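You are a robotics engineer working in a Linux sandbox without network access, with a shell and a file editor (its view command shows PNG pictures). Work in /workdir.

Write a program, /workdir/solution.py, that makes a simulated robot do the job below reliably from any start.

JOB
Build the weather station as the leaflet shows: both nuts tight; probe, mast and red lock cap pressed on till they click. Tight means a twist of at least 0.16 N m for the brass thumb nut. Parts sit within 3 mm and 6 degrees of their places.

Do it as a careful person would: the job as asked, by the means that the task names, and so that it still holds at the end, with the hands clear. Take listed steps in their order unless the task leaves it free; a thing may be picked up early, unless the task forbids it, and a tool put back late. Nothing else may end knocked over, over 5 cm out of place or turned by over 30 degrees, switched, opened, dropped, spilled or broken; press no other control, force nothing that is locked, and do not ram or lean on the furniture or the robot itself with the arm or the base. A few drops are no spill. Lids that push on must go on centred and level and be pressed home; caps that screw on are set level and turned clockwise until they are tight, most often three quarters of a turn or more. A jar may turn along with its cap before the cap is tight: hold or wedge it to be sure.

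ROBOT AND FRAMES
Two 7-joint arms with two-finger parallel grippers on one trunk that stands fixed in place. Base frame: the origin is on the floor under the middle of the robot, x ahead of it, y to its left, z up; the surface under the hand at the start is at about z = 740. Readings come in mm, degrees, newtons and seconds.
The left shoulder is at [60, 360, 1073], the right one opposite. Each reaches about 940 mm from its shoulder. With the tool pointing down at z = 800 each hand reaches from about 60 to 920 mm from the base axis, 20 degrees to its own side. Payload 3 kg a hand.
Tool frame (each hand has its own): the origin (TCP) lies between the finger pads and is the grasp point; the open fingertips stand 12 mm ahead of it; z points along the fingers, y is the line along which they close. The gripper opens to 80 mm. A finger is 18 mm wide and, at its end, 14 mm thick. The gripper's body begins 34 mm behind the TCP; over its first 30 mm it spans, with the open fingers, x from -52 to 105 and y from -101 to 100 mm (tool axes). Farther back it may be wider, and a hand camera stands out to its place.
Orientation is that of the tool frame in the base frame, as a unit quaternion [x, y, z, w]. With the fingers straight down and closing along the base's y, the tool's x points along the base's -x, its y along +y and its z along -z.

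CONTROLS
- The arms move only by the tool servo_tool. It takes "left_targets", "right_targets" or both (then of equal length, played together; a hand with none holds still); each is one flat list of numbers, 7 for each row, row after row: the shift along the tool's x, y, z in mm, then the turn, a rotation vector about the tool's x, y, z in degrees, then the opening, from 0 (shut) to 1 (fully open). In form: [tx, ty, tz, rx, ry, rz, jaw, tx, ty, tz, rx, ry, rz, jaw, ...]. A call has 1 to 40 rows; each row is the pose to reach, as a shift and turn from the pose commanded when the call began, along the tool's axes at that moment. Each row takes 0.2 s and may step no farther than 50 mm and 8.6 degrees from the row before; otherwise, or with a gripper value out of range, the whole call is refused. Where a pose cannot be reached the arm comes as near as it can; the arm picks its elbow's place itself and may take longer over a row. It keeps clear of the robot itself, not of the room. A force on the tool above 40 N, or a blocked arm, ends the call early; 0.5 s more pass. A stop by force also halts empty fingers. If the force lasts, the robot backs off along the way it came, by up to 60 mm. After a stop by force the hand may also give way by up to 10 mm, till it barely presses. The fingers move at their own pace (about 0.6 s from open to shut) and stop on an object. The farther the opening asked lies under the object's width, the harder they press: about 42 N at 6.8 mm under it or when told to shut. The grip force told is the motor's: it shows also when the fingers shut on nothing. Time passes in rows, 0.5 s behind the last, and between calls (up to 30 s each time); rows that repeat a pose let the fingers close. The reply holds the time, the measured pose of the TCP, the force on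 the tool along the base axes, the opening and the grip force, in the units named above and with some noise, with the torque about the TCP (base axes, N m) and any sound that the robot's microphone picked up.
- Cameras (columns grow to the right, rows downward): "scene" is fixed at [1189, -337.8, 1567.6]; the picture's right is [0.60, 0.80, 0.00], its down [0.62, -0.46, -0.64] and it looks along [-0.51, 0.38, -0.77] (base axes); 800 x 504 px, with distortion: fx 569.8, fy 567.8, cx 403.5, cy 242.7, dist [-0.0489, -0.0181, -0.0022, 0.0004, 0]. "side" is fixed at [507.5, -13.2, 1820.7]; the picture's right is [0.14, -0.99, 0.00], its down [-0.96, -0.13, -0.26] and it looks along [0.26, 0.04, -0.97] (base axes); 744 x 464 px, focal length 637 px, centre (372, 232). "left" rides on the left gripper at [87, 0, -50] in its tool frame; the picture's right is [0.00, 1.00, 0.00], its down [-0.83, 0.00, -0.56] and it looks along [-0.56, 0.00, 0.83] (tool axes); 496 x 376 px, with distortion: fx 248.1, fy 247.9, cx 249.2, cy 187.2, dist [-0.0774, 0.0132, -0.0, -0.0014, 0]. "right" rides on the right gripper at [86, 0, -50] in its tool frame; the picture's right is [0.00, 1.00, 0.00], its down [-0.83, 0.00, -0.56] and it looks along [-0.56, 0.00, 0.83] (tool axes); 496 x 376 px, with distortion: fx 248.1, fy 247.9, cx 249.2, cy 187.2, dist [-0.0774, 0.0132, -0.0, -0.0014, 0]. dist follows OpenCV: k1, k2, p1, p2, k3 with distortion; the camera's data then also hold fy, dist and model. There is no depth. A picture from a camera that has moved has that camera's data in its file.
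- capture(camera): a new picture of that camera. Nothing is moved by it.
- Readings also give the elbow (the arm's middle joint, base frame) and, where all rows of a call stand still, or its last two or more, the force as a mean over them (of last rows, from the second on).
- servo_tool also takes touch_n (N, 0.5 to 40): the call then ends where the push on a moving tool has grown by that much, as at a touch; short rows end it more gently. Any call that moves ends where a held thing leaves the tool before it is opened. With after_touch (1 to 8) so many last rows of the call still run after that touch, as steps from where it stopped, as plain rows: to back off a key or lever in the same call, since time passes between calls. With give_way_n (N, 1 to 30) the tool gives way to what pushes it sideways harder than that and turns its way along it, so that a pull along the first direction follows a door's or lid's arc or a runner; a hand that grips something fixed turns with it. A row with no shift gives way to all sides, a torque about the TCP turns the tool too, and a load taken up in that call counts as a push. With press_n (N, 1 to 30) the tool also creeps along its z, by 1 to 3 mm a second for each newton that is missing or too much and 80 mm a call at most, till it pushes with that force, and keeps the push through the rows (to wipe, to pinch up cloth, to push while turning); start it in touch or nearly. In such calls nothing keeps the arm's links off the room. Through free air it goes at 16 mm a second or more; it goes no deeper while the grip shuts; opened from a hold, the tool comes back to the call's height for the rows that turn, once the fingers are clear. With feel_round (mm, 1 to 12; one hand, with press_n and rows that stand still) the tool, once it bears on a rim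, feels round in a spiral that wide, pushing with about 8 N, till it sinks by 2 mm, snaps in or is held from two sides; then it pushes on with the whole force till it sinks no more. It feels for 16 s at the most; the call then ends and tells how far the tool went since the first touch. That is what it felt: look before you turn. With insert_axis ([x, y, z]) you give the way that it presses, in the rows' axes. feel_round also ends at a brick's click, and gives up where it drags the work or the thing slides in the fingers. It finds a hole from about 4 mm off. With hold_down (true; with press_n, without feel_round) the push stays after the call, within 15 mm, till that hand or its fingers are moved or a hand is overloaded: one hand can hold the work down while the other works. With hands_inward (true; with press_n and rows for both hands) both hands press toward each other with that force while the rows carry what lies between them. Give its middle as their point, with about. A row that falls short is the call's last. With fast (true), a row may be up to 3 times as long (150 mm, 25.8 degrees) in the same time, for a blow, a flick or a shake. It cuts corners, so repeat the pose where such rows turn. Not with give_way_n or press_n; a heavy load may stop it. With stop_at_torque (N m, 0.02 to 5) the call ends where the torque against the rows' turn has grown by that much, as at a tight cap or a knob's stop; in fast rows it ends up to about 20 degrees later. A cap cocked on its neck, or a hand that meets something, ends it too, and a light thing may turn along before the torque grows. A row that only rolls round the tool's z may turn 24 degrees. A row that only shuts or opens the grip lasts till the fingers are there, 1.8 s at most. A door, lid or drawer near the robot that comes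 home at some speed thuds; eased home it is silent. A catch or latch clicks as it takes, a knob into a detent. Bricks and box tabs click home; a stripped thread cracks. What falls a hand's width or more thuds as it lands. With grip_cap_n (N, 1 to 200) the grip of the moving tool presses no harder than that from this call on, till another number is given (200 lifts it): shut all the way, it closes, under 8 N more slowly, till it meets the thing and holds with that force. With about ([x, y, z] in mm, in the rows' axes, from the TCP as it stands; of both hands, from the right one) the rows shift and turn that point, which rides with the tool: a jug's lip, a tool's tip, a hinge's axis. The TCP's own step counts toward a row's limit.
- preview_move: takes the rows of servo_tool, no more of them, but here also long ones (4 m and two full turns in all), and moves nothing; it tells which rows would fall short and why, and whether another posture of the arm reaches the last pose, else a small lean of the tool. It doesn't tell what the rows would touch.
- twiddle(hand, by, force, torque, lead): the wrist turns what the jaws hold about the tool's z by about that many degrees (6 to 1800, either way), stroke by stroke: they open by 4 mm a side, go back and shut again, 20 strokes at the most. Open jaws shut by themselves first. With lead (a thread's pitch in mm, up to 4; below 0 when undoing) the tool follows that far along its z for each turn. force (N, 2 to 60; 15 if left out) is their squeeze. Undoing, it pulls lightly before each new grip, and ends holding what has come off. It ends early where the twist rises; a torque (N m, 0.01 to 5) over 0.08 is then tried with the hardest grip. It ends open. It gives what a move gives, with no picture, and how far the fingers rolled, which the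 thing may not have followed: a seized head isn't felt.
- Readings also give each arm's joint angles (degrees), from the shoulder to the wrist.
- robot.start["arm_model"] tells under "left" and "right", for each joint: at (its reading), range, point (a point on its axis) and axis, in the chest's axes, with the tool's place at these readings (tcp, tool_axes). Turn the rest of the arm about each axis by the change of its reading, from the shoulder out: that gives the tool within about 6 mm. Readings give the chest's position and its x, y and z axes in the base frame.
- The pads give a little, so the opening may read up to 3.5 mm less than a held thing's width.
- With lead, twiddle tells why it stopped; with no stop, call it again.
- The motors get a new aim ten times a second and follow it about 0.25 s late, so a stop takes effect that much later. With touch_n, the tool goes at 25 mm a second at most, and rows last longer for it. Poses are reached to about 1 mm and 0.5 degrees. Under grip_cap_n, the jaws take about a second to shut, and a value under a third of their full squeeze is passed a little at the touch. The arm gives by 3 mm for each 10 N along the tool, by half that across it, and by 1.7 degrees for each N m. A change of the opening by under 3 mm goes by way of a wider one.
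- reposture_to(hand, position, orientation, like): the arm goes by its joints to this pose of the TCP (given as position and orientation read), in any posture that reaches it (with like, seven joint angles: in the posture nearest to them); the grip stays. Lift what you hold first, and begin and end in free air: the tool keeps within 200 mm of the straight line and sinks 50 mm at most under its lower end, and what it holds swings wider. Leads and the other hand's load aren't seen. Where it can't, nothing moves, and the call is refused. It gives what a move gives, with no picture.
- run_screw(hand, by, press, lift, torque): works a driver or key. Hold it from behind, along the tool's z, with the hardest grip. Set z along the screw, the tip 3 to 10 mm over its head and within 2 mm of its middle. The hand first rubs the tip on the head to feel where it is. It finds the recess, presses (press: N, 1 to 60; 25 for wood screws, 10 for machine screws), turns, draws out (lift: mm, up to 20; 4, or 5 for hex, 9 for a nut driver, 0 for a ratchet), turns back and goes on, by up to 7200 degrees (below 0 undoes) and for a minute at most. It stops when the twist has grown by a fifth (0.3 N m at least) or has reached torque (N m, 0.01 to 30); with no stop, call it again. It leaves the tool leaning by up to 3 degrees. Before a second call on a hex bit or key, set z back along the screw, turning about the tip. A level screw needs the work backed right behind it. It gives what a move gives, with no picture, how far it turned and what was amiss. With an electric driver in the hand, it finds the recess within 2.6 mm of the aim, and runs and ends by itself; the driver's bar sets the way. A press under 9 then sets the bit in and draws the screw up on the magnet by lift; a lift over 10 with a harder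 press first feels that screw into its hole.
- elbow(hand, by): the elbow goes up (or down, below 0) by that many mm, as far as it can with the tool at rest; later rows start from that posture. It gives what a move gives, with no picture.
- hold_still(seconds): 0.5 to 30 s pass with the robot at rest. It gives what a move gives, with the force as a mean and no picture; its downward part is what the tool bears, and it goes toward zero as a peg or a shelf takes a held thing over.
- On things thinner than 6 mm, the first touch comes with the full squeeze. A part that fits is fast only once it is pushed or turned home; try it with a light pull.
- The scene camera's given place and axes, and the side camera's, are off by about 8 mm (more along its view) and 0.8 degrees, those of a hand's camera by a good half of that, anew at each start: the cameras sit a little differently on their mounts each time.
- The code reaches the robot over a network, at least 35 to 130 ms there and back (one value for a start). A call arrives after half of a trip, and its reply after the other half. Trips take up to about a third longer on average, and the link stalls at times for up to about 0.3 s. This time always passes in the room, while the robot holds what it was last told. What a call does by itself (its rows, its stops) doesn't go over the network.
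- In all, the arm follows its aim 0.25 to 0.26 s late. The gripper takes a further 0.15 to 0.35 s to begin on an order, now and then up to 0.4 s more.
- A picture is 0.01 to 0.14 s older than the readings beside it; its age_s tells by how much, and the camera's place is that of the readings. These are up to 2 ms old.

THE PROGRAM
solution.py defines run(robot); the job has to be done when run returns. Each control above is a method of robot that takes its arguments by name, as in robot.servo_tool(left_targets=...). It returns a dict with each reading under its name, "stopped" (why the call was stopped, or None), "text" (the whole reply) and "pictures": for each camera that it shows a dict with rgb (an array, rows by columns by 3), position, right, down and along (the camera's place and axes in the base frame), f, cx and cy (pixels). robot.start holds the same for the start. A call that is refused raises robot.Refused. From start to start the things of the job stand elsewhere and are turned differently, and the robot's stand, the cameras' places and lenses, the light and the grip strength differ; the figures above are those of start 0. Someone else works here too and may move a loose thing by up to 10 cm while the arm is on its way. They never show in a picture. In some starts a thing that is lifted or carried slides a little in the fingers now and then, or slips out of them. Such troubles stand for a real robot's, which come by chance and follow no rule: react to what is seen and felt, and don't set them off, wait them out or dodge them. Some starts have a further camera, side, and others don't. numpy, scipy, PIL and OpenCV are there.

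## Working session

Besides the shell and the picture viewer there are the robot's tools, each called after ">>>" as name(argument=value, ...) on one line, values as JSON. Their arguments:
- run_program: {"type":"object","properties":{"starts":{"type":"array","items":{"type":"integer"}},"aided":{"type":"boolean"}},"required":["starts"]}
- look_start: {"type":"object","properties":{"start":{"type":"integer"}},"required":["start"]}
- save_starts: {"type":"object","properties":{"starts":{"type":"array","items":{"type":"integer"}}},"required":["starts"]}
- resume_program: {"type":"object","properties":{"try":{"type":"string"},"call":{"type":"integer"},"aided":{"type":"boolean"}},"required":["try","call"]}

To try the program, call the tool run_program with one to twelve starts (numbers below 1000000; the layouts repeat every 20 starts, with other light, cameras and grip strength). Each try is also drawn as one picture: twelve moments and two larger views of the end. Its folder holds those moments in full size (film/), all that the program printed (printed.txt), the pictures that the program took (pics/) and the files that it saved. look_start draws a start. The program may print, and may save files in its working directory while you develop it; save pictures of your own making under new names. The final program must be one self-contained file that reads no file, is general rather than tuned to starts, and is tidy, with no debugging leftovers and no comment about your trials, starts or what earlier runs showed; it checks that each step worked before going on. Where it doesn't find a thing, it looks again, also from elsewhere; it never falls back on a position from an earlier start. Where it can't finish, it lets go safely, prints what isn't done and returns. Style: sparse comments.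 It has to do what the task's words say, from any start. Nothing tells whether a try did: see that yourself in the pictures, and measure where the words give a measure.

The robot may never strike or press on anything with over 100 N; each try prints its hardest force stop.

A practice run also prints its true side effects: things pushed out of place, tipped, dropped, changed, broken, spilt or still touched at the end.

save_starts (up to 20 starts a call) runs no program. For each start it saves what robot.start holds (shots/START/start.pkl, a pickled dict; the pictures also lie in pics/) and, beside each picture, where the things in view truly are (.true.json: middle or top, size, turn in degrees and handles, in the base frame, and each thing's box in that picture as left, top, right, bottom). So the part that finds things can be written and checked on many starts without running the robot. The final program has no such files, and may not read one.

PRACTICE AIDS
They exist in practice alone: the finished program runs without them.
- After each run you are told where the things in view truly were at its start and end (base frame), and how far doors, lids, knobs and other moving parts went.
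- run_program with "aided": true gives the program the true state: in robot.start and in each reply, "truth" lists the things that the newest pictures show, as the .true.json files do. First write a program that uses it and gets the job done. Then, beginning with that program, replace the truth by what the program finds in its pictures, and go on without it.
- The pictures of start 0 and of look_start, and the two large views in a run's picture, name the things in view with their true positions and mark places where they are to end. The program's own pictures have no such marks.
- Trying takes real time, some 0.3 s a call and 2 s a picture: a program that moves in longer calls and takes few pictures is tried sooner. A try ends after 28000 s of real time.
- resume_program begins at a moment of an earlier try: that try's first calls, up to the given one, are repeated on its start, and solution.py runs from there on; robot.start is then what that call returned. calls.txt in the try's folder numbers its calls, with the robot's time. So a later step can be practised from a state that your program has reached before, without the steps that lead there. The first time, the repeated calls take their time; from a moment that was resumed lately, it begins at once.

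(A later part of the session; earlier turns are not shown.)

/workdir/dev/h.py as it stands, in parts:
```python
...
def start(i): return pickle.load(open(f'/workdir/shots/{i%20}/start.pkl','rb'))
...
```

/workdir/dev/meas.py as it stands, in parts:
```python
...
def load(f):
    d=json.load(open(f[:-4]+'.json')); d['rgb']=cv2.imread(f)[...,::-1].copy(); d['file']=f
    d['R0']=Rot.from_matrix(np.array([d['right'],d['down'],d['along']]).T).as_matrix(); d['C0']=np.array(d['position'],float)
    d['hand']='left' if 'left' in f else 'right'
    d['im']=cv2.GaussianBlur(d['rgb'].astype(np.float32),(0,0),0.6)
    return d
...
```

```bash
cd /workdir && cat src/f_job.py src/z_dev.py
```

```text
# ---------------------------------------------------------------- the job

LOUVRE_PITCH = 17.0
STACK_BASE = 30.0


class Builder:
    def __init__(self, robot):
        self.left, self.right = self.arms = [Arm(robot, side) for side in ('left', 'right')]
        self.mat = 745.0
        self.back = 900.0
        self.loose = []         # parts still to be fitted
        self.holders = []
        self.built = []         # the foot, then what is on it

    def things(self, without=()):
        held = [arm.load for arm in self.arms]
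        return [t for t in self.built + self.loose + self.holders if t not in without and t not in held]

    def room(self, without=(), extra=()):
        return Room(self.things(without) + list(extra), self.mat, self.back)

    def rest_pose(self, kind):
        return frame((0, 0, self.mat + HOLDER_HEIGHT.get(kind, 0)), (0, 2 * (kind == 'cup'), 0))

    def last(self, kind):
        return [part for part in self.built if part.kind == kind][-1]

    # ------------------------------------------------------------ moving

    def travel(self, arm, goal, jaw=None):
        """Rises, crosses at the lowest height that is clear, and comes down on the goal."""
        for other in self.arms:
            if other is not arm and norm(other.aim[:3, 3] - other.rest[:3, 3]) > 20 and goal is not arm.rest:
                self.travel(other, other.rest)
        room = self.room()
        width = max(arm.opening, jaw or 0)
        start, step = arm.aim, 30.0 if arm.load else 45.0
        for height in np.arange(max(start[2, 3], goal[2, 3]), 1090, 12):
            a, b = (nudged(pose, (height - pose[2, 3]) * UP) for pose in (start, goal))
            if all(room.allows_passing(arm, pose, width) for pose in arm.line(a, b, 20)):
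                break
        else:
            a, b = (nudged(pose, max(1040 - pose[2, 3], 0) * UP) for pose in (start, goal))
        poses = arm.line(start, a, step) + [a] + arm.line(a, b, step) + [b] + arm.line(b, goal, step) + [goal] * 3
        if not arm.follow(poses, jaw):
            raise Trouble(f'the {arm.side} hand was stopped on its way')
        if norm(arm.pose[:3, 3] - goal[:3, 3]) > 4 or norm(turn_of(inv(goal) @ arm.pose)) > 2.5:
            arm.aim = arm.pose
            arm.move(goal, pause=1)

    def view_of(self, arm, target, yaw=0, lean=0, distance=165):
        """Takes a picture of the point, from as near the given heading, lean and distance as can be done."""
        room = self.room()
        for more, farther in itertools.product((0, 10, 20, 30), range(0, 160, 20)):
            pose = tool_pose(target, yaw, lean + more)
            pose = pose @ frame(-arm.camera.mount[:3, 3] - (distance + farther) * arm.camera.mount[:3, 2])
            if arm.reaches(pose) and arm.stretch(pose) < 705 and room.allows(arm, pose, 80, 20, 20):
                self.travel(arm, pose, 80)
                return arm.look()
        return None

    # ------------------------------------------------------------ finding

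    def gather(self, views, known, least):
        """Adds to known whatever else of the kit the views show."""
        for kind, count in COUNT.items():
            missing = count - sum(part.kind == kind for part in known)
            if missing:
                things = known + [holder_of(part) for part in known if part.kind in HOLDERS]
                found = find(views, kind, self.rest_pose(kind), (750, 50), (190, 520), things, missing)
                known += [part for score, part in found[:missing] if score > least * SURE.get(kind, 1)]
                say('gather', kind, [(round(s, 2), p.position.round(1)) for s, p in found])  # DEV

    def survey(self):
        known, all_views = [], []
        for arm, places in ((self.left, (110, 300)), (self.right, (-60, -250))):
            views = []
            for y in places:
                self.travel(arm, tool_pose((690, y, 950)), 80)
                views.append(arm.look())
            rough = []
            self.gather(views, rough, 0.33)
            own = [part for part in rough if part.position[1] * arm.sign > 100]
            if len(own) < 2:
                raise Trouble(f'the kit is not in view of the {arm.side} hand')
            self.loose = known + rough
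            self.back = max(part.cloud()[:, 0].max() for part in self.loose) + 50
            middle = np.r_[np.mean([part.position[:2] for part in own], 0) * [0.99, 0.85], self.mat + 12]
            for yaw, lean in ((45, 0), (-20, 22), (-85, 0)):
                views.append(self.view_of(arm, middle, yaw * arm.sign, lean, 170))
            views = [view for view in views if view]
            self.mat += calibrate(arm.camera, views, rough, 0 if known else 8)
            say('calibrated', arm.side, arm.camera.fix, self.mat)  # DEV
            for part in rough:
                hunt(views, [part], 8, rough)
                fit(views, [Body([part], FLAT * 3)], rough)
                if not overlaps(part, known) and (likeness(views, [part], rough) or 0) > 0.3 * SURE.get(part.kind, 1):
                    known.append(part)
                say('  refined', part.kind, part.position, likeness(views, [part], rough))  # DEV
            all_views += views
        self.gather(all_views[::-1], known, 0.28)
        for kind, count in COUNT.items():
            if sum(part.kind == kind for part in known) != count:
                raise Trouble(f'could not find every {kind}')
        self.built = [part for part in known if part.kind == 'foot']
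        self.loose = [part for part in known if part.kind != 'foot']
        self.holders = [holder_of(part) for part in known if part.kind in HOLDERS]
        foot = self.built[0]
        if yaw_of(foot.pose) > 0:
            foot.pose = foot.pose @ at(yaw=180)
        self.back = max(part.cloud()[:, 0].max() for part in known) + 50
        say('survey', [(p.kind, p.position.round(1), round(yaw_of(p.pose), 1)) for p in known])  # DEV

    def track(self, view, parts, span=5, steady=False):
        """Refits parts that should stand about where they were; False, and no change, if they do not."""
        before = [part.pose for part in parts]
        things = self.things(parts) + [arm.load for arm in self.arms if arm.load]
        trials = []
        for search in (False, True):
            if search:
                hunt([view], parts, span, things, yaws=(-4, -2, 0, 2, 4) if parts[0].kind in PERIOD else (0,))
            turns = parts[0].kind in PERIOD and (search or not steady)
            fit([view], [Body(parts, FLAT * 2 if turns else SLIDE * 2)], things)
            trials.append((likeness([view], parts, things) or 0, [part.pose for part in parts]))
            for part, pose in zip(parts, before):
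                part.pose = pose
        score, poses = trials[1] if trials[1][0] > trials[0][0] + (0.1 if steady else 0.03) else trials[0]
        say('track', parts[0].kind, len(parts), [round(t[0], 2) for t in trials], poses[0][:3, 3] - before[0][:3, 3], round(wrap(yaw_of(poses[0]) - yaw_of(before[0])), 2))  # DEV
        if score < 0.28 * SURE.get(parts[0].kind, 1):
            return False
        for part, pose in zip(parts, poses):
            part.pose = pose
        return True

    def measure(self, view, part):
        """Refits a part on the station with all its freedoms; returns how well it shows."""
        things = self.things([part])
        freedoms = np.diag([1, 1, 0.5, 0.7, 0.7, 2 * (part.kind in PERIOD)])
        fit([view], [Body([part], freedoms)], things)
        return likeness([view], [part], things) or 0

    # ------------------------------------------------------------ handling

    def pick(self, plan, part):
        arm, jaw = plan.arm, pick_jaw(part.kind)
        self.travel(arm, nudged(part.pose @ plan.grasp, 45 * UP), jaw)
        if not self.track(arm.look(), [part]):
            raise Trouble(f'the {part.kind} is not where it was')
        goal = part.pose @ plan.grasp
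        if not arm.move(goal, pause=1, touch_n=8) and arm.pose[2, 3] > goal[2, 3] + 2:
            raise Trouble(f'the fingers met something above the {part.kind}')
        arm.trim(goal, 1.0)
        arm.grip(0)
        if not -3.5 < arm.opening - WIDTH[part.kind] < 1.5:
            raise Trouble(f'the {part.kind} is not between the fingers')
        hold = inv(arm.pose) @ part.pose
        hold[:3, :3] = inv(plan.grasp)[:3, :3]
        hold[1, 3] = 0
        arm.load, arm.hold = part, hold
        say('hold', hold[:3, 3], 'planned', inv(plan.grasp)[:3, 3])  # DEV
        if not arm.shift(30 * UP, step=10):
            raise Trouble(f'the {part.kind} did not come up')

    def check_hold(self, arm, view):
        """Measures how the load sits in the fingers, where it may have slid."""
        part = arm.load
        axes = view.tool[:3, :3].T
        spread = np.zeros((6, 6))
        spread[:3, :3], spread[3:, 3:] = axes * [[1.0], [0.4], [1.0]], axes * [[0.4], [1.5], [0.4]]
        pads = view.tool @ frame((0, 0, PAD), (90, 0, 0))
        trials = []
        for span, yaws in ((1.5, (0,)), (7, (0,)), (7, (-12, -9, -6, -3, 3, 6, 9, 12))):
            part.pose = view.tool @ arm.hold
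            hunt([view], [part], span, pitch=0.5, yaws=yaws, plane=pads)
            fit([view], [Body([part], spread)])
            trials.append(((likeness([view], [part]) or 0) - 0.03 * len(trials), part.pose))
        score, part.pose = max(trials, key=lambda trial: trial[0])
        hold = inv(view.tool) @ part.pose
        say('check_hold', [round(t[0], 2) for t in trials], hold[:3, 3] - arm.hold[:3, 3], turn_of(hold @ inv(arm.hold)))  # DEV
        if score > 0.2:
            arm.hold = hold

    def height_over(self, arm, seat):
        return (arm.pose @ arm.hold)[2, 3] - seat[2, 3]

    def wiggle(self, arm):
        """Bears lightly and rubs the load to and fro until it sinks on, easing away from whatever pushes it aside."""
        top = arm.pose[2, 3]
        centre = arm.pose
        for i, radius in enumerate((1.8, 1.8, 2.5, 2.5, 3.5, 3.5, 2.5, 2.5)):
            arm.move(nudged(centre, (top + 0.5 - centre[2, 3]) * UP), pause=1)
            arm.rest_a_moment()
            side, twist = arm.force * [1, 1, 0], arm.moment[2]
            if norm(side) > 1.5:
                centre = nudged(centre, arm.pose[:3, 3] - centre[:3, 3] + 0.7 * side / norm(side))
                radius = 1.8
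            if abs(twist) > 0.05:
                centre = nudged(centre, turn=(0.4 * np.sign(twist) + 1.7 * twist) * UP)
            level = nudged(centre, (top - 2.5 - centre[2, 3]) * UP)
            rows = [nudged(level, moved(at(yaw=yaw_of(centre) + 34 * i + angle), np.array([0, radius * s, 0])))
                    for angle in (0, 90) for s in (0.6, 1, 0.5, 0, -0.5, -1, -0.5, 0)]
            arm.follow(rows + [level] * 2)
            if arm.pose[2, 3] < top - 1.3 and arm.force[2] < 3:
                return True
        return False

    def insert(self, plan, base, place, entry):
        """Brings the load over its place on base and lets it down; entry is the height where they first meet."""
        arm = plan.arm
        kind = arm.load.kind

        def seat():
            return at(*base.position, yaw_of(base.pose)) @ place

        def tool(height):
            return nudged(seat(), height * UP) @ inv(arm.hold)

        self.travel(arm, tool(entry + 22))
        view = arm.look()
        self.check_hold(arm, view)
        if not self.track(view, self.built, steady=True):
            raise Trouble('the station is not where it was')
        arm.settle(tool(entry + 3))
        arm.clicked = False
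        low = plan.release
        for _ in range(7):
            arm.shift((low - 0.5 - self.height_over(arm, seat())) * UP, step=5, touch_n=4)
            height = self.height_over(arm, seat())
            say('height', round(height, 1), 'off', ((arm.pose @ arm.hold)[:2, 3] - seat()[:2, 3]))  # DEV
            if height < low + 1.5 and kind not in PRESS:
                break
            if kind in ('plate', 'roof'):
                if not self.wiggle(arm):
                    raise Trouble(f'the {kind} does not go on')
            else:
                arm.press(PRESS.get(kind, 8), feel_round=3)
                height = self.height_over(arm, seat())
                say('height', round(height, 1), 'off', ((arm.pose @ arm.hold)[:2, 3] - seat()[:2, 3]), arm.clicked)  # DEV
                if arm.clicked or height < low + 1.5:
                    break
        else:
            raise Trouble(f'the {kind} does not go on')
        return seat()

    def release(self, arm, pose):
        part = arm.load
        arm.grip(release_jaw(part.kind))
        arm.load = None
        part.pose = pose
        self.loose.remove(part)
        self.built.append(part)

    def relocate(self, arm, part, middle):
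        self.loose.remove(part)
        views = []
        for yaw in (0, -70, 50):
            views.append(self.view_of(arm, np.r_[middle[:2], self.mat], yaw * arm.sign, 0, 230))
            views = [view for view in views if view]
            found = find(views[::-1], part.kind, self.rest_pose(part.kind), middle[:2], 150, self.things())
            say('relocate', part.kind, middle, [(round(s, 2), p.position.round(1)) for s, p in found])  # DEV
            if found and found[0][0] > 0.3 * SURE.get(part.kind, 1):
                self.loose.append(found[0][1])
                return
        raise Trouble(f'the {part.kind} is lost')

    def mount(self, kind, base, places, entry, arms=None):
        for _ in range(3):
            part = max((p for p in self.loose if p.kind == kind), key=lambda p: p.position[0] * (1 if kind == 'cup' else -1))
            try:
                return self.mount_once(part, base, places, entry, arms)
            except Trouble as trouble:
                say('TROUBLE', trouble)  # DEV
                print('TROUBLE', trouble)  # DEV
                arm = self.busy
                if arm.load and arm.opening > WIDTH[kind] - 5 and 'left the tool' not in arm.stopped:
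                    raise
                middle = arm.pose[:3, 3] if arm.load else part.position
                if not arm.load:
                    arm.grip(pick_jaw(kind))
                arm.load = None
                arm.shift(40 * UP)
                self.relocate(arm, part, middle)
        raise Trouble(f'the {kind} could not be fitted')

    def mount_once(self, part, base, places, entry, arms):
        kind = part.kind
        seats = [at(*base.position, yaw_of(base.pose)) @ place for place in places]
        plan = choose_grasp(arms or self.arms, part, seats, self.room(), self.room([part]))
        say('\n=== plan', kind, plan.arm.side, 'lean', plan.lean, 'yaw', round(plan.arm.twist(part.pose @ plan.grasp)[1]), 'seat', plan.seat, 'spin', plan.spin, 'release', plan.release, 'grip', plan.grasp[:3, 3])  # DEV
        arm = self.busy = plan.arm
        self.pick(plan, part)
        seat = self.insert(plan, base, places[plan.seat] @ at(yaw=plan.spin), entry)
        self.release(arm, seat)
        if kind == 'nut':
            self.tighten(arm, part)
        arm.shift(50 * UP, step=20, pause=3)
        view = arm.look()
        self.track(view, self.built)
        score = self.measure(view, part)
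        say('placed', kind, round(score, 2), (inv(self.built[0].pose) @ part.pose)[:3, 3], round(tilt_of(part.pose), 1), round(yaw_of(inv(self.built[0].pose) @ part.pose), 1))  # DEV
        return places[plan.seat]

    def tighten(self, arm, nut):
        roll, heading = arm.twist(arm.aim)
        centre = nut.position + (GRIP_HEIGHT['nut'] + PAD) * UP
        arm.move(tool_pose(centre, heading), 30)
        arm.roll(roll - 120)
        for stroke in range(16):
            arm.settle(tool_pose(centre, heading - roll + 120))
            arm.grip(19)
            free = arm.roll(239, stop_at_torque=0.1)
            arm.rest_a_moment()
            turned = heading - roll + 120 - arm.twist(arm.pose)[1]
            say('stroke', stroke, turned, free)  # DEV
            centre[2] -= turned / 360
            if not free:
                arm.grip(0)
                for torque in (0.1, 0.15, 0.2):
                    arm.roll(20, 2, stop_at_torque=torque)
                    arm.rest_a_moment()
                    say('tight', torque, heading - roll + 120 - arm.twist(arm.pose)[1])  # DEV
                    if arm.moment[2] > 0.22:
                        break
                if arm.stopped or arm.moment[2] > 0.15:
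                    break
            arm.grip(30)
            arm.roll(arm.twist(arm.aim)[0] - 120)
            if centre[2] < nut.position[2] + GRIP_HEIGHT['nut'] + PAD - 7.5:
                centre[2] += turned / 360
        arm.grip(30)
        nut.pose = nudged(nut.pose, -6 * UP)

    def draw_foot_near(self):
        """Slides the foot towards the robot, so that a hand pointing straight down reaches both rods."""
        arm, foot = self.left, self.built[0]
        grasp = tool_pose((-SPAN, 0, ROD_TOP - 22), 90)
        far_rod = tool_pose((SPAN, 0, ROD_TOP), 90)
        distance = next((d for d in range(30, 42) if arm.stretch(at(-d) @ foot.pose @ far_rod) < 700), 42)
        self.travel(arm, nudged(foot.pose @ grasp, 55 * UP), 30)
        self.track(arm.look(), self.built)
        arm.move(foot.pose @ grasp, touch_n=8)
        arm.grip(0)
        arm.shift(10 * UP, step=4)
        arm.shift((-distance, 0, 0), step=8)
        arm.shift(-10 * UP, step=3, pause=2)
        arm.grip(30)
        foot.pose = nudged(foot.pose, (-distance, 0, 0))
        arm.shift(55 * UP, step=20, pause=3)
        self.track(arm.look(), self.built, 10)

    def build(self):
        self.survey()
        self.draw_foot_near()
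        foot = self.built[0]
        self.mount('probe', foot, [at(z=28)], 12)
        for i in range(5):
            height = STACK_BASE + i * LOUVRE_PITCH
            self.mount('plate', foot, [at(z=height)], ROD_TOP - height)
        height = STACK_BASE + 5 * LOUVRE_PITCH
        self.mount('roof', foot, [at(z=height)], ROD_TOP - height)
        for x in RODS:
            self.mount('nut', foot, [at(x, 0, height + 18)], 6, [self.left])
        self.mount('mast', self.last('roof'), [at(z=12)], 10)
        mast = self.last('mast')
        self.mount('bearing', mast, [at(z=41.5)], 28.5)
        self.mount('hub', mast, [inv(at(yaw=yaw_of(mast.pose))) @ at(z=48.5, yaw=yaw_of(foot.pose))], 21.5)
        hub = self.last('hub')
        sockets = [at(yaw=a) @ at(SOCKET_RADIUS, 0, 12) for a in THIRDS]
        while sockets:
            used = self.mount('cup', hub, sockets, 10)
            sockets = [s for s in sockets if s is not used]
        self.mount('cap', mast, [at(z=61)], 9)
        for arm in self.arms:
            self.travel(arm, arm.rest)


PRESS = {'probe': 20, 'mast': 20, 'cap': 20}
SURE = {'bearing': 0.6}


def run(robot):
    builder = Builder(robot)
    try:
        builder.build()
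    except Trouble as trouble:
        print('Not finished:', trouble)


# DEVBLOCK
np.set_printoptions(precision=2, suppress=True, linewidth=250)
LOG = []
def out(*a):
    if not BUILDER or not hasattr(BUILDER[0].left.robot, 'capture'): return print(*a)
    if not LOG: LOG.append(open('log.txt', 'w'))
    print(*a, file=LOG[0], flush=True)
def say(*a): out(*[(f'{x:.2f}' if isinstance(x, float) else str(x)).replace('np.float64', '').replace('array', '') for x in a])
def log(arm, tag, goal, n, options):
    r = arm.reply
    extra = [l for l in r['text'].split('\n') if not l.startswith(('left_', 'right_', 'chest', 'time_s', 'left joints', 'right joints'))]
    extra = [e.split(';')[0].replace('the force on the tool changed by as much as was asked', 'TOUCH').replace('stopped in row ', '#').replace('it sank and bears again, or is held from two sides', 'SANK').replace('the %s tool went since the first touch' % arm.side, 'went').replace(' (%s hand)' % arm.side, '') if tag != 'twiddle' else e for e in extra]
    extra = [e for e in extra if not e.startswith("stops so far")]
    extra = [e for e in extra if not e.startswith(('held still', 'the force is'))]
    o = ' '.join(f'{k[:5]}={v}' for k, v in options.items() if k != 'insert_axis')
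    f1 = lambda v: '[' + ' '.join(f'{x:.1f}' for x in v) + ']'
    out(f"  {r['time_s']:.1f} {arm.side[0]} {n} {o} {f1(arm.pose[:3, 3])} e{f1(arm.pose[:3, 3] - goal[:3, 3])} r{norm(turn_of(inv(goal) @ arm.pose)):.1f} F{f1(arm.force)} Mz{arm.moment[2]:.2f} op{arm.opening}", *extra)
KEPT = []
def keep(arm, view):
    KEPT.append(1)
    say('  pic', len(KEPT), arm.side, 'drift', norm(view.tool[:3, 3] - arm.pose[:3, 3]))
    if BUILDER:
        import pickle
        b = BUILDER[0]
        pickle.dump(dict(side=arm.side, fix=arm.camera.fix, mount=arm.camera.mount, grey=arm.camera.grey, opening=arm.opening, mat=b.mat, given=view.given, built=[(p.kind, p.pose) for p in b.built], loose=[(p.kind, p.pose) for p in b.loose], holders=[([k for k in HOLDERS if HOLDERS[k] is p.shape][0], p.pose) for p in b.holders], load=arm.load and (arm.load.kind, arm.hold)), open(f'state{len(KEPT):03d}.pkl', 'wb'))
BUILDER = []
_init = Builder.__init__
def _init2(self, robot):
    _init(self, robot); BUILDER.append(self)
Builder.__init__ = _init2
```

View /workdir/start0/pics/000_scene.png

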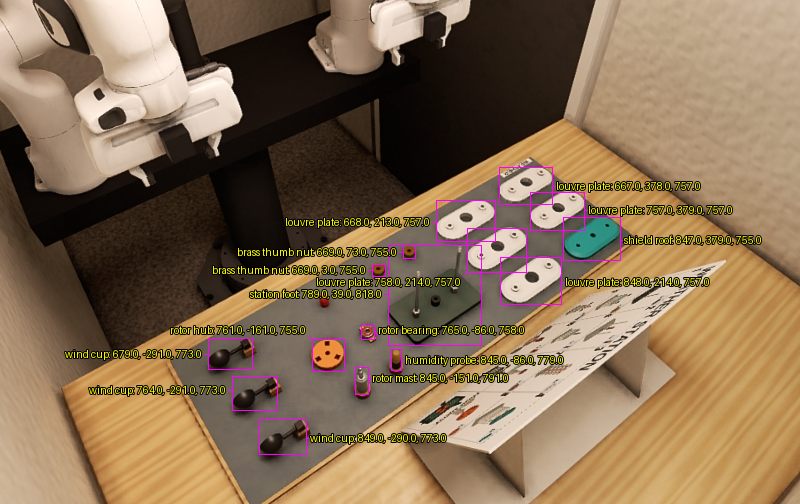

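```bash
cd /workdir && cat dev/h.py lg.sh build.py dev/ov.py dev/mounts.py; ls runs; ls runs/014_start1 | head -20
```

```text
import os; os.environ["OMP_NUM_THREADS"]=os.environ["OPENBLAS_NUM_THREADS"]="1"
import sys,json,glob,pickle,os,time
import numpy as np,cv2
np.set_printoptions(precision=2,suppress=True,linewidth=200)
for _f in sorted(glob.glob('/workdir/src/*.py')): exec(compile(open(_f).read(),_f,'exec'))
def loadpic(f):
    d=json.load(open(f[:-4]+'.json')); d['rgb']=cv2.imread(f)[...,::-1].copy(); return d
def start(i): return pickle.load(open(f'/workdir/shots/{i%20}/start.pkl','rb'))
def truth(i):
    out=[]
    for f in sorted(glob.glob(f'/workdir/shots/{i%20}/pics/*.true.json')):
        for t in json.load(open(f))['things']:
            if not any(t['name']==o['name'] and t['centre']==o['centre'] for o in out): out.append(t)
    return out
KIND={'station foot':('foot',69.5),'louvre plate':('plate',8),'shield roof':('roof',6),'rotor bearing':('bearing',3),'rotor hub':('hub',6),'wind cup':('cup',6),'humidity probe':('probe',16),'brass thumb nut':('nut',6),'rotor mast':('mast',30),'lock cap':('cap',12)}
def true_parts(i):
    out=[]
    for t in truth(i):
        if t['name'] not in KIND: continue
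        k,h=KIND[t['name']]; T=at(*t['centre'],t['yaw'])@at(0,0,-h)
        if k=='foot': T[2,3]=749
        if k=='cup': T=T@at(-29,-3,0)@frame(turn=(0,2,0))
        out.append(Part(k,T))
    return out
def cams(i):
    s=start(i); out={}
    for h in ('left','right'):
        T=frame(s[h+'_position']); T[:3,:3]=Rotation.from_quat(s[h+'_orientation']).as_matrix()
        out[h]=Camera(inv(T)@camera_pose(s['pictures'][h]))
    return out
def views(run,cam,opening=80):
    out={}
    for f in sorted(glob.glob(f'/workdir/runs/{run}/pics/*.png')):
        n=os.path.basename(f)[:-4]; h=n.split('_')[1]
        if h in cam:
            p=loadpic(f); v=View(p,cam[h],opening); v.raw=p['rgb']; v.hand=h; v.name=n; out[n]=v
    return out
def draw(v,parts,things=(),sc=4,pad=12,full=False,gamma=0.6,extra=None):
    P=[v.outline(p,things)[0] for p in parts]+([extra] if extra is not None else [])
    uv=v.project(np.vstack(P))
    if full or len(uv)==0: lo,hi=np.zeros(2,int),v.size
    else: lo=np.maximum(uv.min(0)-pad,0).astype(int); hi=np.minimum(uv.max(0)+pad,v.size).astype(int)
    im=cv2.resize(v.raw[lo[1]:hi[1],lo[0]:hi[0],::-1],None,fx=sc,fy=sc,interpolation=cv2.INTER_CUBIC)
    im=(255*(im/255.)**gamma).astype(np.uint8)
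    for p in (uv-lo+.5)*sc-.5: cv2.circle(im,tuple(np.round(p*16).astype(int).tolist()),int(10+2*sc),(0,255,0),-1,cv2.LINE_AA,4)
    return im
def sheet(ims,out='/tmp/a.png',W=1600):
    x=y=h=0; pos=[]
    for i in ims:
        if x+i.shape[1]>W: x=0;y+=h+2;h=0
        pos.append((x,y)); x+=i.shape[1]+2; h=max(h,i.shape[0])
    o=np.zeros((y+h,max(p[0]+i.shape[1] for p,i in zip(pos,ims)),3),np.uint8)
    for (x,y),i in zip(pos,ims): o[y:y+i.shape[0],x:x+i.shape[1]]=i
    cv2.imwrite(out,o)
def cal0():
    X=pickle.load(open('/workdir/dev/X.pkl','rb')); c=cams(0)
    for h in c: c[h].correct(np.array([X[h+str(i)] for i in range(6)]+[0.5,0.5,0]))
    return c
KIT=[('foot',0,0)]+[('plate',-175,y) for y in (-120,-30,60)]+[('plate',-340,y) for y in (-120,-30)]+[('roof',-340,60),('nut',-35,-120),('nut',35,-120),('probe',125,55),('mast',190,55),('bearing',125,-25),('hub',200,-30),('cap',150,-120)]+[('cup',300,y) for y in (-115,-30,55)]
def kit_parts(i):
    T=[p for p in true_parts(i) if p.kind!='cup']; F=[p for p in T if p.kind=='foot'][0].pose
    A=np.array([min(([x,y,0] for k,x,y in KIT if k==p.kind),key=lambda q:norm(moved(F,np.array(q,float))[:2]-p.position[:2])) for p in T],float); B=np.array([p.position for p in T])
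    x=least_squares(lambda x:(moved(at(x[0],x[1],0,x[2]),A)-B)[:,:2].ravel(),[*F[:2,3],yaw_of(F)]).x
    return [Part(k,at(x[0],x[1],749,x[2])@at(a,b,HOLDER_HEIGHT.get(k,0))@frame(turn=(0,2*(k=='cup'),0))) for k,a,b in KIT]
def state(run,n):
    s=pickle.load(open(f'/workdir/runs/{run}/state{n:03d}.pkl','rb'))
    fs=[f for f in sorted(glob.glob(f'/workdir/runs/{run}/pics/*.png'),key=lambda f:int(os.path.basename(f).split('_')[0])) if int(os.path.basename(f).split('_')[0])>0]
    p=loadpic(fs[n-1]); c=Camera(s['mount']); c.correct(s['fix']); c.grey=s['grey']
    v=View(p,c,s['opening']); v.raw=p['rgb']; v.file=fs[n-1]
    s['built']=[Part(*x) for x in s['built']]; s['loose']=[Part(*x) for x in s['loose']]; s['holders']=[Part('holder',T,HOLDERS[k]) for k,T in s['holders']]
    s['held']=[Part(s['load'][0],v.tool@s['load'][1])] if s['load'] else []
    return v,s
#!/bin/bash
# lg.sh run [from-pattern-count] : log from the Nth plan on
awk -v n=${2:-1} -v m=${3:-999} '/=== plan/{c++} c>=n && c<=m' runs/$1/log.txt | grep -v "^  pic\|^$\|^hold" | sed "s,stops so far: [0-9]*. the hardest at [0-9]* N,," | cut -c1-${4:-200}
import glob,sys,re
final=len(sys.argv)>1 and sys.argv[1]=='final'
s=''
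for f in sorted(glob.glob('/workdir/src/*.py')):
    if final and 'z_dev' in f: continue
    s+=open(f).read()
if final: s=''.join(l for l in s.splitlines(True) if not l.rstrip().endswith('# DEV')).rstrip()+'\n'
compile(s,'solution.py','exec')
open('/workdir/solution.py','w').write(s); print(len(s.splitlines()),'lines')
# ov.py scale run:n ... : overlays
exec(open('/workdir/dev/h.py').read())
sc=float(sys.argv[1]); ims=[]
for a in sys.argv[2:]:
    run,n=a.split(':')[:2]; v,s=state(run,int(n)); mode=a.split(':')[2] if a.count(':')>1 else 'b'
    ps=s['built']+s['held']+(s['loose'] if 'l' in mode else [])
    if 'n' in mode: ims.append(cv2.resize((255*(v.raw[...,::-1]/255.)**0.7).astype(np.uint8),None,fx=sc,fy=sc,interpolation=cv2.INTER_CUBIC)); continue
    ims.append(draw(v,ps,ps+s['holders'],sc,25,full='f' in mode,gamma=0.75))
sheet(ims)
exec(open('/workdir/dev/h.py').read())
M={'left':[],'right':[]}
for i in range(20):
    c=cams(i)
    for h in c: M[h].append(np.r_[c[h].mount[:3,3],Rotation.from_matrix(c[h].mount[:3,:3]).as_euler('zyx',degrees=True)])
for h in M:
    a=np.array(M[h]); print(h,a.mean(0),a.std(0)); print(a[:5])
002_start0
003_start1
004_start1
005_start0
006_start0
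007_start0
008_start0
009_start0
010_start1
010_start12
010_start13
010_start14
010_start16
010_start19
010_start5
010_start8
011_start0
012_start0
013_start0
013_start19
013_start5
014_start0
014_start1
014_start19
014_start2
014_start5
015_start0
015_start10
015_start2
015_start3
015_start4
015_start6
015_start7
015_start9
calls.txt
film
film.png
log.txt
pics
printed.txt
solution.py
state001.pkl
state002.pkl
state003.pkl
state004.pkl
state005.pkl
state006.pkl
state007.pkl
state008.pkl
state009.pkl
state010.pkl
state011.pkl
state012.pkl
state013.pkl
```

```bash
cd /workdir && head -c 1500 runs/014_start1/calls.txt; echo; cat dev/drift.py; ls runs/014_start1/pics | head; cat runs/014_start1/pics/$(ls runs/014_start1/pics | grep json | tail -1); python3 - <<'E'
import pickle
s=pickle.load(open('/workdir/shots/1/start.pkl','rb'))
print(s['text'])
print({k:v for k,v in s.items() if k not in('pictures','text','arm_model')})
print({k:v for k,v in s['pictures']['left'].items() if k!='rgb'})
E
```

```text
1 3.0 s servo_tool
2 6.3 s servo_tool
3 6.4 s capture
4 9.4 s servo_tool
5 9.4 s capture
6 19.1 s servo_tool
7 20.0 s servo_tool
8 20.1 s capture
9 24.5 s servo_tool
10 25.5 s servo_tool
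11 25.5 s capture
12 30.0 s servo_tool
13 30.0 s capture
14 38.3 s servo_tool
15 42.3 s servo_tool
16 42.4 s capture
17 45.4 s servo_tool
18 45.4 s capture
19 53.9 s servo_tool
20 54.0 s capture
21 58.4 s servo_tool
22 58.5 s capture
23 62.9 s servo_tool
24 63.0 s capture
25 73.4 s servo_tool
26 78.5 s servo_tool
27 78.6 s capture
28 81.4 s servo_tool
29 83.0 s servo_tool
30 84.1 s servo_tool
31 85.5 s servo_tool
32 87.2 s servo_tool
33 89.0 s servo_tool
34 90.7 s servo_tool
35 90.8 s capture
36 102.8 s servo_tool
37 108.3 s servo_tool
38 108.3 s capture
39 111.0 s servo_tool
40 112.5 s servo_tool
41 113.8 s servo_tool
42 118.1 s servo_tool
43 118.1 s capture
44 119.5 s servo_tool
45 120.5 s servo_tool
46 121.8 s servo_tool
47 125.5 s servo_tool
48 127.0 s servo_tool
49 128.8 s servo_tool
50 128.8 s capture
51 134.3 s servo_tool
52 139.5 s servo_tool
53 139.5 s capture
54 142.2 s servo_tool
55 144.3 s servo_tool
56 145.6 s servo_tool
57 149.9 s servo_tool
58 150.8 s servo_tool
59 150.9 s capture
60 152.4 s servo_tool
61 153.3 s servo_tool
62 154.9 s servo_tool
63 159.1 s servo_tool
64 163.2 s servo_tool
65 164.6 s servo_tool
66 168.8 s servo_tool
67 172.9 s servo_tool
68 177.1 s servo_tool
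69 181.2 s servo_tool
70 182.5 s servo_tool
71 186.7 s servo_tool
72 190.8 s servo_tool
73 192.4 s servo
exec(open('/workdir/dev/h.py').read())
import re
for run in sys.argv[1:]:
    last=None
    for l in open(f'/workdir/runs/{run}/log.txt'):
        m=re.match(r'\s+([\d.]+) ([lr]) (\d+) .*?\[([-\d. ]+)\] e',l)
        if m: last=np.array(m[4].split(),float); t=m[1]
        m=re.match(r'\s+pic (\d+)',l)
        if m:
            s=pickle.load(open(f'/workdir/runs/{run}/state{int(m[1]):03d}.pkl','rb')); T=s['given']@inv(s['mount'])
            print(m[1],s['side'][0],t,last,'d',T[:3,3]-last,'tool',T[:3,:3].T@(T[:3,3]-last), 'head',round(np.degrees(np.arctan2(-T[0,1],T[1,1]))))
000_left.json
000_left.png
000_right.json
000_right.png
000_scene.json
000_scene.png
000_side.json
000_side.png
004_left.json
004_left.png
{"position": [696.9, 104.8, 1064.1], "right": [0.7132, 0.701, -0.0022], "down": [0.5865, -0.5948, 0.5497], "along": [0.384, -0.3934, -0.8353], "f": 248.1, "cx": 249.2, "cy": 187.2, "fy": 247.9, "dist": [-0.0774, 0.0132, -0.0, -0.0014, 0], "model": "radial", "age_s": 0.044}time_s: 0.0
left_position: [607.4, 278.6, 1083.8]
left_orientation: [0.0, 1.0, 0.0, 0.0]
left_ft_force: [-0.1, 0.4, -0.6]
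left_moment: [0.03, 0.0, 0.01]
left_opening: 80.2
left_grip_force: 0.1
left_joint angles: [6.2, 0.4, 2.2, 116.0, 0.0, 63.5, 8.5]
left_elbow: [142.7, 349.5, 1388.0]
right_position: [520.1, -202.4, 1010.0]
right_orientation: [0.0, 1.0, 0.0, 0.0]
right_ft_force: [0.3, -0.2, 0.5]
right_moment: [-0.03, -0.01, -0.02]
right_opening: 79.9
right_grip_force: 0.2
right_joint angles: [13.4, -6.1, 5.4, 135.3, 0.7, 50.8, 18.4]
right_elbow: [105.3, -342.8, 1396.8]
chest position: [0.0, 0.1, 1073.0]
chest axes: [[1.0, 0.0, 0.0], [0.0, 1.0, 0.0], [0.0, 0.0, 1.0]]
{'stopped': None, 'time_s': 0.0, 'left_position': [607.4, 278.6, 1083.8], 'left_orientation': [0.0, 1.0, 0.0, 0.0], 'left_ft_force': [-0.1, 0.4, -0.6], 'left_moment': [0.03, 0.0, 0.01], 'left_opening': 80.2, 'left_grip_force': 0.1, 'left_joint angles': [6.2, 0.4, 2.2, 116.0, 0.0, 63.5, 8.5], 'left_elbow': [142.7, 349.5, 1388.0], 'right_position': [520.1, -202.4, 1010.0], 'right_orientation': [0.0, 1.0, 0.0, 0.0], 'right_ft_force': [0.3, -0.2, 0.5], 'right_moment': [-0.03, -0.01, -0.02], 'right_opening': 79.9, 'right_grip_force': 0.2, 'right_joint angles': [13.4, -6.1, 5.4, 135.3, 0.7, 50.8, 18.4], 'right_elbow': [105.3, -342.8, 1396.8], 'chest position': [0.0, 0.1, 1073.0], 'chest axes': [[1.0, 0.0, 0.0], [0.0, 1.0, 0.0], [0.0, 0.0, 1.0]]}
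{'position': array([ 521.3,  279. , 1134. ]), 'right': array([-1.e-04,  1.e+00,  9.e-04]), 'down': array([ 8.271e-01, -4.000e-04,  5.621e-01]), 'along': array([ 5.621e-01,  8.000e-04, -8.271e-01]), 'f': 248.1, 'cx': 249.2, 'cy': 187.2, 'fy': 247.9, 'dist': array([-0.0774,  0.0132, -0.    , -0.0014,  0.    ]), 'model': 'radial', 'age_s': 0.04}
```

```bash
cd /workdir && timeout 100 python3 -u dev/drift.py 015_start0 | head -40; timeout 100 python3 -u dev/drift.py 015_start4 | head -30
```

```text
1 l 7.4 [689.6 109.6 951. ] d [0.01 0.   0.02] tool [-0.01  0.   -0.02] head 0
2 l 11.7 [687.8 299.4 950.7] d [0.2  0.19 0.19] tool [-0.2   0.19 -0.19] head 0
3 l 24.6 [738.3 244.  849.2] d [0.05 0.36 0.23] tool [-0.29  0.22 -0.23] head 45
4 l 30.4 [704.  265.9 838.6] d [ 0.14 -0.03  0.12] tool [-0.17  0.02 -0.06] head -20
5 l 36.2 [743.2 259.5 848.1] d [ 0.16 -1.01 -0.22] tool [-1.02  0.07  0.23] head -85
6 r 52.0 [690.3 -61.  950.5] d [-0.02  0.18 -0.31] tool [0.02 0.18 0.31] head 0
7 r 56.4 [ 692.  -250.5  948.8] d [-0.04  0.15 -0.43] tool [0.03 0.15 0.43] head 0
8 r 68.0 [ 728.9 -172.2  849.3] d [-0.69 -0.11 -0.09] tool [ 0.41 -0.57  0.09] head -45
9 r 73.8 [ 694.9 -192.8  839.7] d [0.47 0.56 0.07] tool [-0.61  0.37  0.17] head 20
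10 r 79.6 [ 733.  -187.5  848.6] d [-0.05  1.13 -0.06] tool [-1.12  0.15  0.06] head 85
11 l 96.1 [787.5  82.5 919.3] d [0.23 0.51 0.2 ] tool [-0.24  0.51 -0.19] head 1
12 l 109.9 [756.9  81.  920.2] d [0.15 0.03 0.2 ] tool [-0.15  0.03 -0.2 ] head 0
13 r 130.4 [840.9 -85.9 845.3] d [ 0.79 -0.12  0.34] tool [-0.83  0.07  0.22] head -14
14 r 142.7 [755.   38.8 850.4] d [0.41 0.5  0.72] tool [-0.76  0.5  -0.31] head -1
15 r 154.0 [754.5  42.2 864. ] d [0.62 0.39 0.39] tool [-0.72  0.4   0.07] head 0
16 l 166.3 [663.4 376.3 809.4] d [ 0.2  -1.05  0.15] tool [-1.05  0.19 -0.14] head -90
17 l 180.3 [759.   39.1 928. ] d [ 0.01 -0.99  0.08] tool [-0.99  0.03 -0.07] head -91
1 l 8.7 [690.  108.3 949.4] d [-0.09 -0.12 -0.09] tool [ 0.09 -0.12  0.09] head 0
2 l 12.8 [691.7 298.3 948.9] d [-0.31 -0.02 -0.01] tool [ 0.31 -0.02  0.01] head 0
3 l 24.5 [746.7 243.8 846. ] d [ 0.14 -0.52  0.21] tool [ 0.27 -0.46 -0.21] head 45
4 l 31.1 [710.9 268.2 836.7] d [-0.19  0.48 -0.12] tool [ 0.36  0.38 -0.02] head -20
5 l 36.7 [752.4 263.8 845.9] d [0.46 0.85 0.15] tool [ 0.81  0.53 -0.14] head -85
6 r 51.4 [690.8 -58.  950.1] d [-0.21 -0.18  0.08] tool [ 0.21 -0.18 -0.08] head 0
7 r 55.6 [ 688.8 -250.7  951.3] d [ 0.08 -0.07  0.18] tool [-0.08 -0.07 -0.18] head 0
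8 r 67.5 [ 744.  -156.9  847.8] d [ 0.7   0.09 -0.02] tool [-0.43  0.56  0.02] head -45
9 r 73.2 [ 711.5 -179.1  838.3] d [ 0.21 -0.16  0.  ] tool [-0.13 -0.22  0.05] head 20
10 r 78.8 [ 749.5 -174.7  849.2] d [-0.84 -1.04 -0.03] tool [1.11 0.75 0.03] head 85
11 l 95.0 [783.9  82.5 917. ] d [ 0.06 -0.14 -0.26] tool [-0.06 -0.13  0.26] head 0
12 l 108.3 [757.5  79.4 918.6] d [ 0.    0.25 -0.03] tool [-0.    0.25  0.03] head 0
13 r 131.1 [834.8 -83.6 848.8] d [ 0.83 -0.02  0.15] tool [-0.73  0.16  0.39] head -12
14 r 143.2 [752.7  40.2 851.8] d [ 0.73  0.19 -0.1 ] tool [-0.51  0.19  0.53] head 0
15 r 158.0 [756.7  42.  866.2] d [0.51 0.05 0.07] tool [-0.45  0.05  0.25] head 1
16 l 171.2 [666.6 378.1 810.1] d [ 0.67  1.21 -0.19] tool [1.21 0.67 0.19] head -90
17 l 184.7 [756.3  42.7 922.3] d [ 0.32  0.55 -0.02] tool [0.55 0.32 0.02] head -90
```

```bash
cd /workdir && cat runs/01[2345]*/log.txt | grep -E "^ +[0-9.]+ [lr] " | sed -E 's/^.* op[0-9.-]+ ?//' | sed -E 's/[-0-9.]+/N/g' | sort | uniq -c | sort -rn | head -40 | cut -c1-420
```

```text
   1169 
    148 stops so far: N, the hardest at N N
     68 #N: TOUCH
     15 went: [N, N, N] heard: snap #N: SANK
     12 stops so far: N, the hardest at N N #N: TOUCH
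      9 fingers rolled: N strokes: N
      4 the right forearm leant on something, up to N N
      3 stops so far: N, the hardest at N N #N: the force on the tool passed its limit at N N (the readings are from after the stop)
      2 went: [N, N, N] stops so far: N, the hardest at N N #N: SANK
      2 the right forearm leant on something, up to N N hardest press of base, trunk or arm so far: N N #N: the arm was blocked (forearm on something outside)
      2 the right forearm leant on something, up to N N #N: the arm was blocked (forearm on something outside)
      2 heard: thud #N: the held thing left the tool
      2 #N: the held thing left the tool
      1 went: [N, N, N] heard: snap stops so far: N, the hardest at N N #N: SANK
      1 stops so far: N, the hardest at N N #N: the held thing left the tool
      1 fingers rolled: N strokes: N stopped: the twist at the wrist rose to the torque asked for
```

```bash
cd /workdir && python3 - <<'E'
import pickle,pprint
s=pickle.load(open('/workdir/shots/1/start.pkl','rb'))
pprint.pprint(s['arm_model'],width=200,compact=True)
E
./lg.sh 014_start1 2 3 220
```

```text
{'left': {'at': [6.23, 0.45, 2.23, 116.05, -0.02, 63.51, 8.47],
          'axis': [[0.0, 0.0, -1.0], [0.1086, 0.9941, 0.0], [-0.0077, 0.0008, -1.0], [0.1472, 0.9891, -0.0003], [-0.8852, 0.1318, 0.4461], [0.1473, 0.9891, 0.0], [0.0, 0.0, 1.0]],
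          'point': [[60.0, 360.0, 0.0], [60.0, 360.0, 0.0], [62.4, 359.7, 316.0], [144.0, 347.6, 315.3], [520.4, 291.6, 217.9], [520.4, 291.6, 217.9], [607.4, 278.6, 110.9]],
          'range': [[-164.0, 164.0], [-99.0, 99.0], [-164.0, 164.0], [6.0, 174.0], [-164.0, 164.0], [-33.0, 179.0], [-209.0, 119.0]],
          'slides': [False, False, False, False, False, False, False],
          'tcp': [607.4, 278.6, 10.9],
          'tool_axes': [[-1.0, 0.0001, 0.0], [0.0001, 1.0, 0.0], [0.0, 0.0, -1.0]]},
 'right': {'at': [13.44, -6.07, 5.42, 135.29, 0.74, 50.76, 18.37],
           'axis': [[0.0, 0.0, 1.0], [-0.2325, 0.9726, 0.0], [-0.1029, -0.0246, 0.9944], [-0.3228, 0.9464, -0.01], [0.7351, 0.244, -0.6326], [-0.315, 0.9491, 0.0], [0.0, 0.0, -1.0]],
           'point': [[60.0, -360.0, 0.0], [60.0, -360.0, 0.0], [27.5, -367.8, 314.2], [105.1, -341.2, 322.9], [436.6, -230.1, 143.9], [436.6, -230.1, 143.9], [520.1, -202.3, 36.9]],
           'range': [[-164.0, 164.0], [-99.0, 99.0], [-164.0, 164.0], [6.0, 174.0], [-164.0, 164.0], [-33.0, 179.0], [-209.0, 119.0]],
           'slides': [False, False, False, False, False, False, False],
           'tcp': [520.1, -202.3, -63.1],
           'tool_axes': [[-1.0, 0.0001, 0.0], [0.0001, 1.0, 0.0], [0.0, 0.0, -1.0]]}}
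=== plan plate left lean 0 yaw -90 seat 0 spin -180 release 54 grip [ 0. -0. 15.]
  134.3 r 22  [481.1 -389.6 1019.9] e[1.1 0.4 -0.1] r0.3 F[0.7 0.3 0.0] Mz0.00 op21.9
  139.5 l 21  [663.9 214.8 807.8] e[-1.2 -0.6 -0.1] r0.6 F[-0.4 -0.1 0.2] Mz-0.05 op74.1
track plate 1 [(0.74), (0.74)] [-0.03  0.06  0.  ] 0.00
  142.2 l 3 touch=8 [664.6 214.9 763.3] e[-0.5 -0.5 0.4] r0.6 F[-0.6 0.6 -0.2] Mz0.01 op74.1
  144.3 l 3  [664.7 215.0 763.4] e[-0.4 -0.4 0.5] r0.6 F[-0.8 0.3 -0.2] Mz0.02 op56.9
  145.6 l 4  [663.6 213.7 792.5] e[-1.5 -1.7 -0.4] r0.5 F[-0.2 -0.9 -0.2] Mz0.01 op56.9
  149.9 l 18  [755.9 37.8 928.3] e[-0.3 -3.1 3.9] r0.5 F[-0.8 -0.6 0.6] Mz0.00 op56.9
  150.8 l 2  [757.0 42.2 924.9] e[0.8 1.3 0.5] r0.3 F[-0.1 0.5 -1.1] Mz-0.01 op56.9
check_hold [(0.67), (0.64), (0.6)] [-0.29  0.47  0.28] [ 0.27  0.34 -0.19]
track foot 2 [(0.46), (0.28)] [-0.9   0.68  0.  ] -0.05
  152.4 l 3  [753.8 43.0 907.0] e[-0.9 1.1 1.3] r0.3 F[0.0 1.0 0.0] Mz0.02 op56.9
  153.3 l 2  [754.6 41.7 905.5] e[-0.9 0.6 -0.2] r0.3 F[-0.4 -0.5 -0.1] Mz0.04 op56.9
  154.9 l 12 touch=4 [753.8 42.8 891.1] e[-1.7 1.7 43.8] r0.3 F[-0.3 -0.1 1.0] Mz-0.01 op56.9 #5: TOUCH
height 97.40 off [-0.93  0.77]
  159.1 l 18  [754.3 42.9 890.9] e[-0.4 1.0 2.3] r0.6 F[2.4 -2.7 5.5] Mz0.01 op56.9
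  163.2 l 18  [753.9 42.6 888.0] e[-0.8 0.7 -0.6] r0.4 F[2.7 -2.9 0.0] Mz0.01 op56.9
  164.6 l 9 touch=4 [753.9 42.7 879.0] e[-0.8 0.8 31.2] r0.4 F[3.2 -3.4 0.4] Mz0.00 op56.9 #4: TOUCH
height 85.30 off [-0.81  0.65]
  168.8 l 18  [754.1 42.8 879.0] e[-0.6 0.9 2.5] r0.4 F[1.8 -3.6 3.1] Mz-0.02 op56.9
  172.9 l 18  [753.6 42.9 879.1] e[-1.1 1.0 2.6] r0.5 F[4.3 -3.4 3.1] Mz0.01 op56.9
  177.1 l 18  [753.9 42.9 879.0] e[-0.8 1.0 2.5] r0.5 F[1.8 -2.2 3.3] Mz0.00 op56.9
  181.2 l 18  [753.8 42.9 876.7] e[-0.9 1.0 0.2] r0.3 F[3.7 -3.7 -1.5] Mz-0.01 op56.9
  182.5 l 6 touch=4 [754.1 42.9 869.6] e[-0.6 1.0 22.6] r0.3 F[0.3 -2.6 -0.6] Mz0.03 op56.9 #3: TOUCH
height 75.90 off [-0.63  0.87]
  186.7 l 18  [753.7 42.6 868.8] e[-1.0 0.7 1.7] r0.3 F[0.6 0.1 0.1] Mz-0.02 op56.9
  190.8 l 18  [753.3 42.8 867.9] e[-1.4 0.9 0.8] r0.3 F[4.2 -2.9 -0.7] Mz-0.01 op56.9
  192.4 l 5 touch=4 [753.8 42.7 846.7] e[-0.9 0.8 0.3] r0.3 F[-0.9 0.0 0.0] Mz0.01 op56.9
height 53.00 off [-0.91  0.7 ]
  193.9 l 3  [753.8 42.7 846.7] e[-0.9 0.8 0.3] r0.3 F[-0.3 0.4 -0.1] Mz-0.02 op65.0
  195.7 l 6  [753.0 44.0 895.0] e[-1.7 2.1 -1.4] r0.3 F[-0.7 -1.0 0.2] Mz-0.04 op65.0
track foot 3 [(0.52), (0.52)] [-0.81  0.64  0.  ] -0.30
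placed plate 0.75 [-0.63 -0.59 30.34] 0.30 -179.80
=== plan plate left lean 0 yaw -90 seat 0 spin -180 release 36 grip [ 0. -0. 15.]
  200.6 l 16  [659.8 380.5 806.7] e[-5.4 -0.1 -1.2] r0.3 F[-0.2 -0.2 -0.6] Mz-0.01 op73.5
  201.5 l 2  [666.3 381.6 807.4] e[1.1 1.0 -0.5] r0.3 F[0.5 0.6 0.2] Mz0.02 op73.5
track plate 1 [(0.78), (0.78)] [-0.18  0.1   0.  ] 0.13
  204.2 l 3 touch=8 [668.4 383.7 763.6] e[3.4 3.0 0.7] r0.4 F[-0.3 0.5 -0.6] Mz0.04 op73.5
  205.2 l 2  [665.5 380.2 763.3] e[3.2 1.9 1.0] r0.4 F[-0.2 0.3 -0.1] Mz0.01 op73.5
  206.7 l 3  [665.4 380.2 763.3] e[3.1 1.9 1.0] r0.4 F[0.0 0.3 0.5] Mz0.01 op57.0
  208.1 l 4  [665.6 380.0 794.9] e[3.3 1.7 2.6] r0.4 F[-0.9 0.2 0.0] Mz0.00 op57.0
  213.4 l 23  [754.4 43.1 925.0] e[-0.1 0.9 0.7] r0.2 F[-0.5 -0.7 0.3] Mz-0.01 op57.0
check_hold [(0.64), (0.61), (0.58)] [-0.41  0.49  0.23] [ 0.1   0.07 -0.2 ]
track foot 3 [(0.51), (0.51)] [ 0.39 -0.12  0.  ] 0.33
  215.2 l 3  [754.8 43.4 906.2] e[0.4 0.9 0.7] r0.4 F[0.6 0.3 0.2] Mz0.03 op57.0
  216.2 l 2  [754.8 43.4 906.5] e[0.8 1.5 1.0] r0.4 F[-0.3 -0.4 -0.4] Mz0.04 op57.0
  217.6 l 2  [754.8 42.1 906.9] e[1.1 0.9 1.4] r0.4 F[0.8 -0.2 -0.6] Mz0.01 op57.0
  218.6 l 2  [755.0 42.4 907.0] e[1.7 0.9 1.5] r0.4 F[0.2 -0.1 -0.2] Mz-0.01 op57.0
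  219.7 l 13 touch=4 [755.4 42.0 901.2] e[2.1 0.5 56.6] r0.4 F[-0.1 -0.4 -1.8] Mz0.01 op57.0 #3: TOUCH
height 90.70 off [ 0.99 -0.55]
  223.9 l 18  [755.9 43.4 898.5] e[1.5 0.9 -0.2] r0.4 F[-3.7 -0.1 0.0] Mz0.09 op57.0
  225.2 l 11 touch=4 [755.4 43.5 891.1] e[1.0 1.0 44.9] r0.3 F[-1.7 -1.1 0.1] Mz0.08 op57.0 #4: TOUCH
height 80.60 off [0.99 0.95]
  229.4 l 18  [755.9 43.5 891.0] e[1.5 1.0 2.4] r0.2 F[-4.3 0.5 3.4] Mz0.07 op57.0
  233.6 l 18  [756.6 43.0 888.0] e[2.2 0.5 -0.6] r0.3 F[-3.8 -0.7 0.3] Mz0.03 op57.0
  234.9 l 9 touch=4 [756.0 43.0 879.1] e[1.6 0.5 32.5] r0.4 F[-4.1 1.3 2.5] Mz0.05 op57.0 #4: TOUCH
height 68.60 off [1.54 0.45]
  239.1 l 18  [755.7 42.9 879.0] e[1.3 0.4 2.4] r0.2 F[-4.9 2.1 5.7] Mz0.05 op57.0
  243.3 l 18  [755.6 43.2 879.0] e[1.2 0.7 2.4] r0.2 F[-2.9 -2.1 4.7] Mz0.07 op57.0
  247.4 l 18  [755.6 42.9 876.4] e[1.2 0.4 -0.2] r0.2 F[-2.4 -2.3 -0.4] Mz-0.01 op57.0
  249.4 l 7 touch=4 [755.4 43.3 854.1] e[1.0 0.8 7.9] r0.4 F[-0.6 -4.0 -1.4] Mz0.05 op57.0 #7: TOUCH
height 43.60 off [1.01 0.73]
  253.6 l 18  [755.6 43.0 851.7] e[1.2 0.5 0.1] r0.2 F[-1.6 -3.0 -0.9] Mz0.02 op57.0
  254.8 l 2 touch=4 [755.6 43.0 848.1] e[1.2 0.5 2.2] r0.2 F[-2.0 -1.3 -2.1] Mz0.01 op57.0 #2: TOUCH
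height 37.60 off [1.21 0.43]
  258.9 l 18  [755.7 43.3 845.6] e[1.3 0.8 0.0] r0.2 F[-2.8 -3.4 -1.0] Mz0.02 op57.0
  259.7 l 1 touch=4 [755.5 43.1 846.0] e[1.1 0.6 -0.0] r0.4 F[-1.3 -2.7 -1.3] Mz0.02 op57.0
height 35.50 off [1.11 0.53]
  261.2 l 3  [756.1 44.0 846.3] e[1.7 1.5 0.3] r0.4 F[0.3 0.3 -1.0] Mz0.03 op64.5
  263.0 l 6  [756.8 44.7 897.0] e[2.4 2.2 1.0] r0.2 F[0.3 -0.2 -0.3] Mz0.01 op64.5
track foot 4 [(0.57), (0.57)] [0.47 0.32 0.  ] -0.28
placed plate 0.69 [-0.06  0.11 47.32] 0.20 -180.00
```

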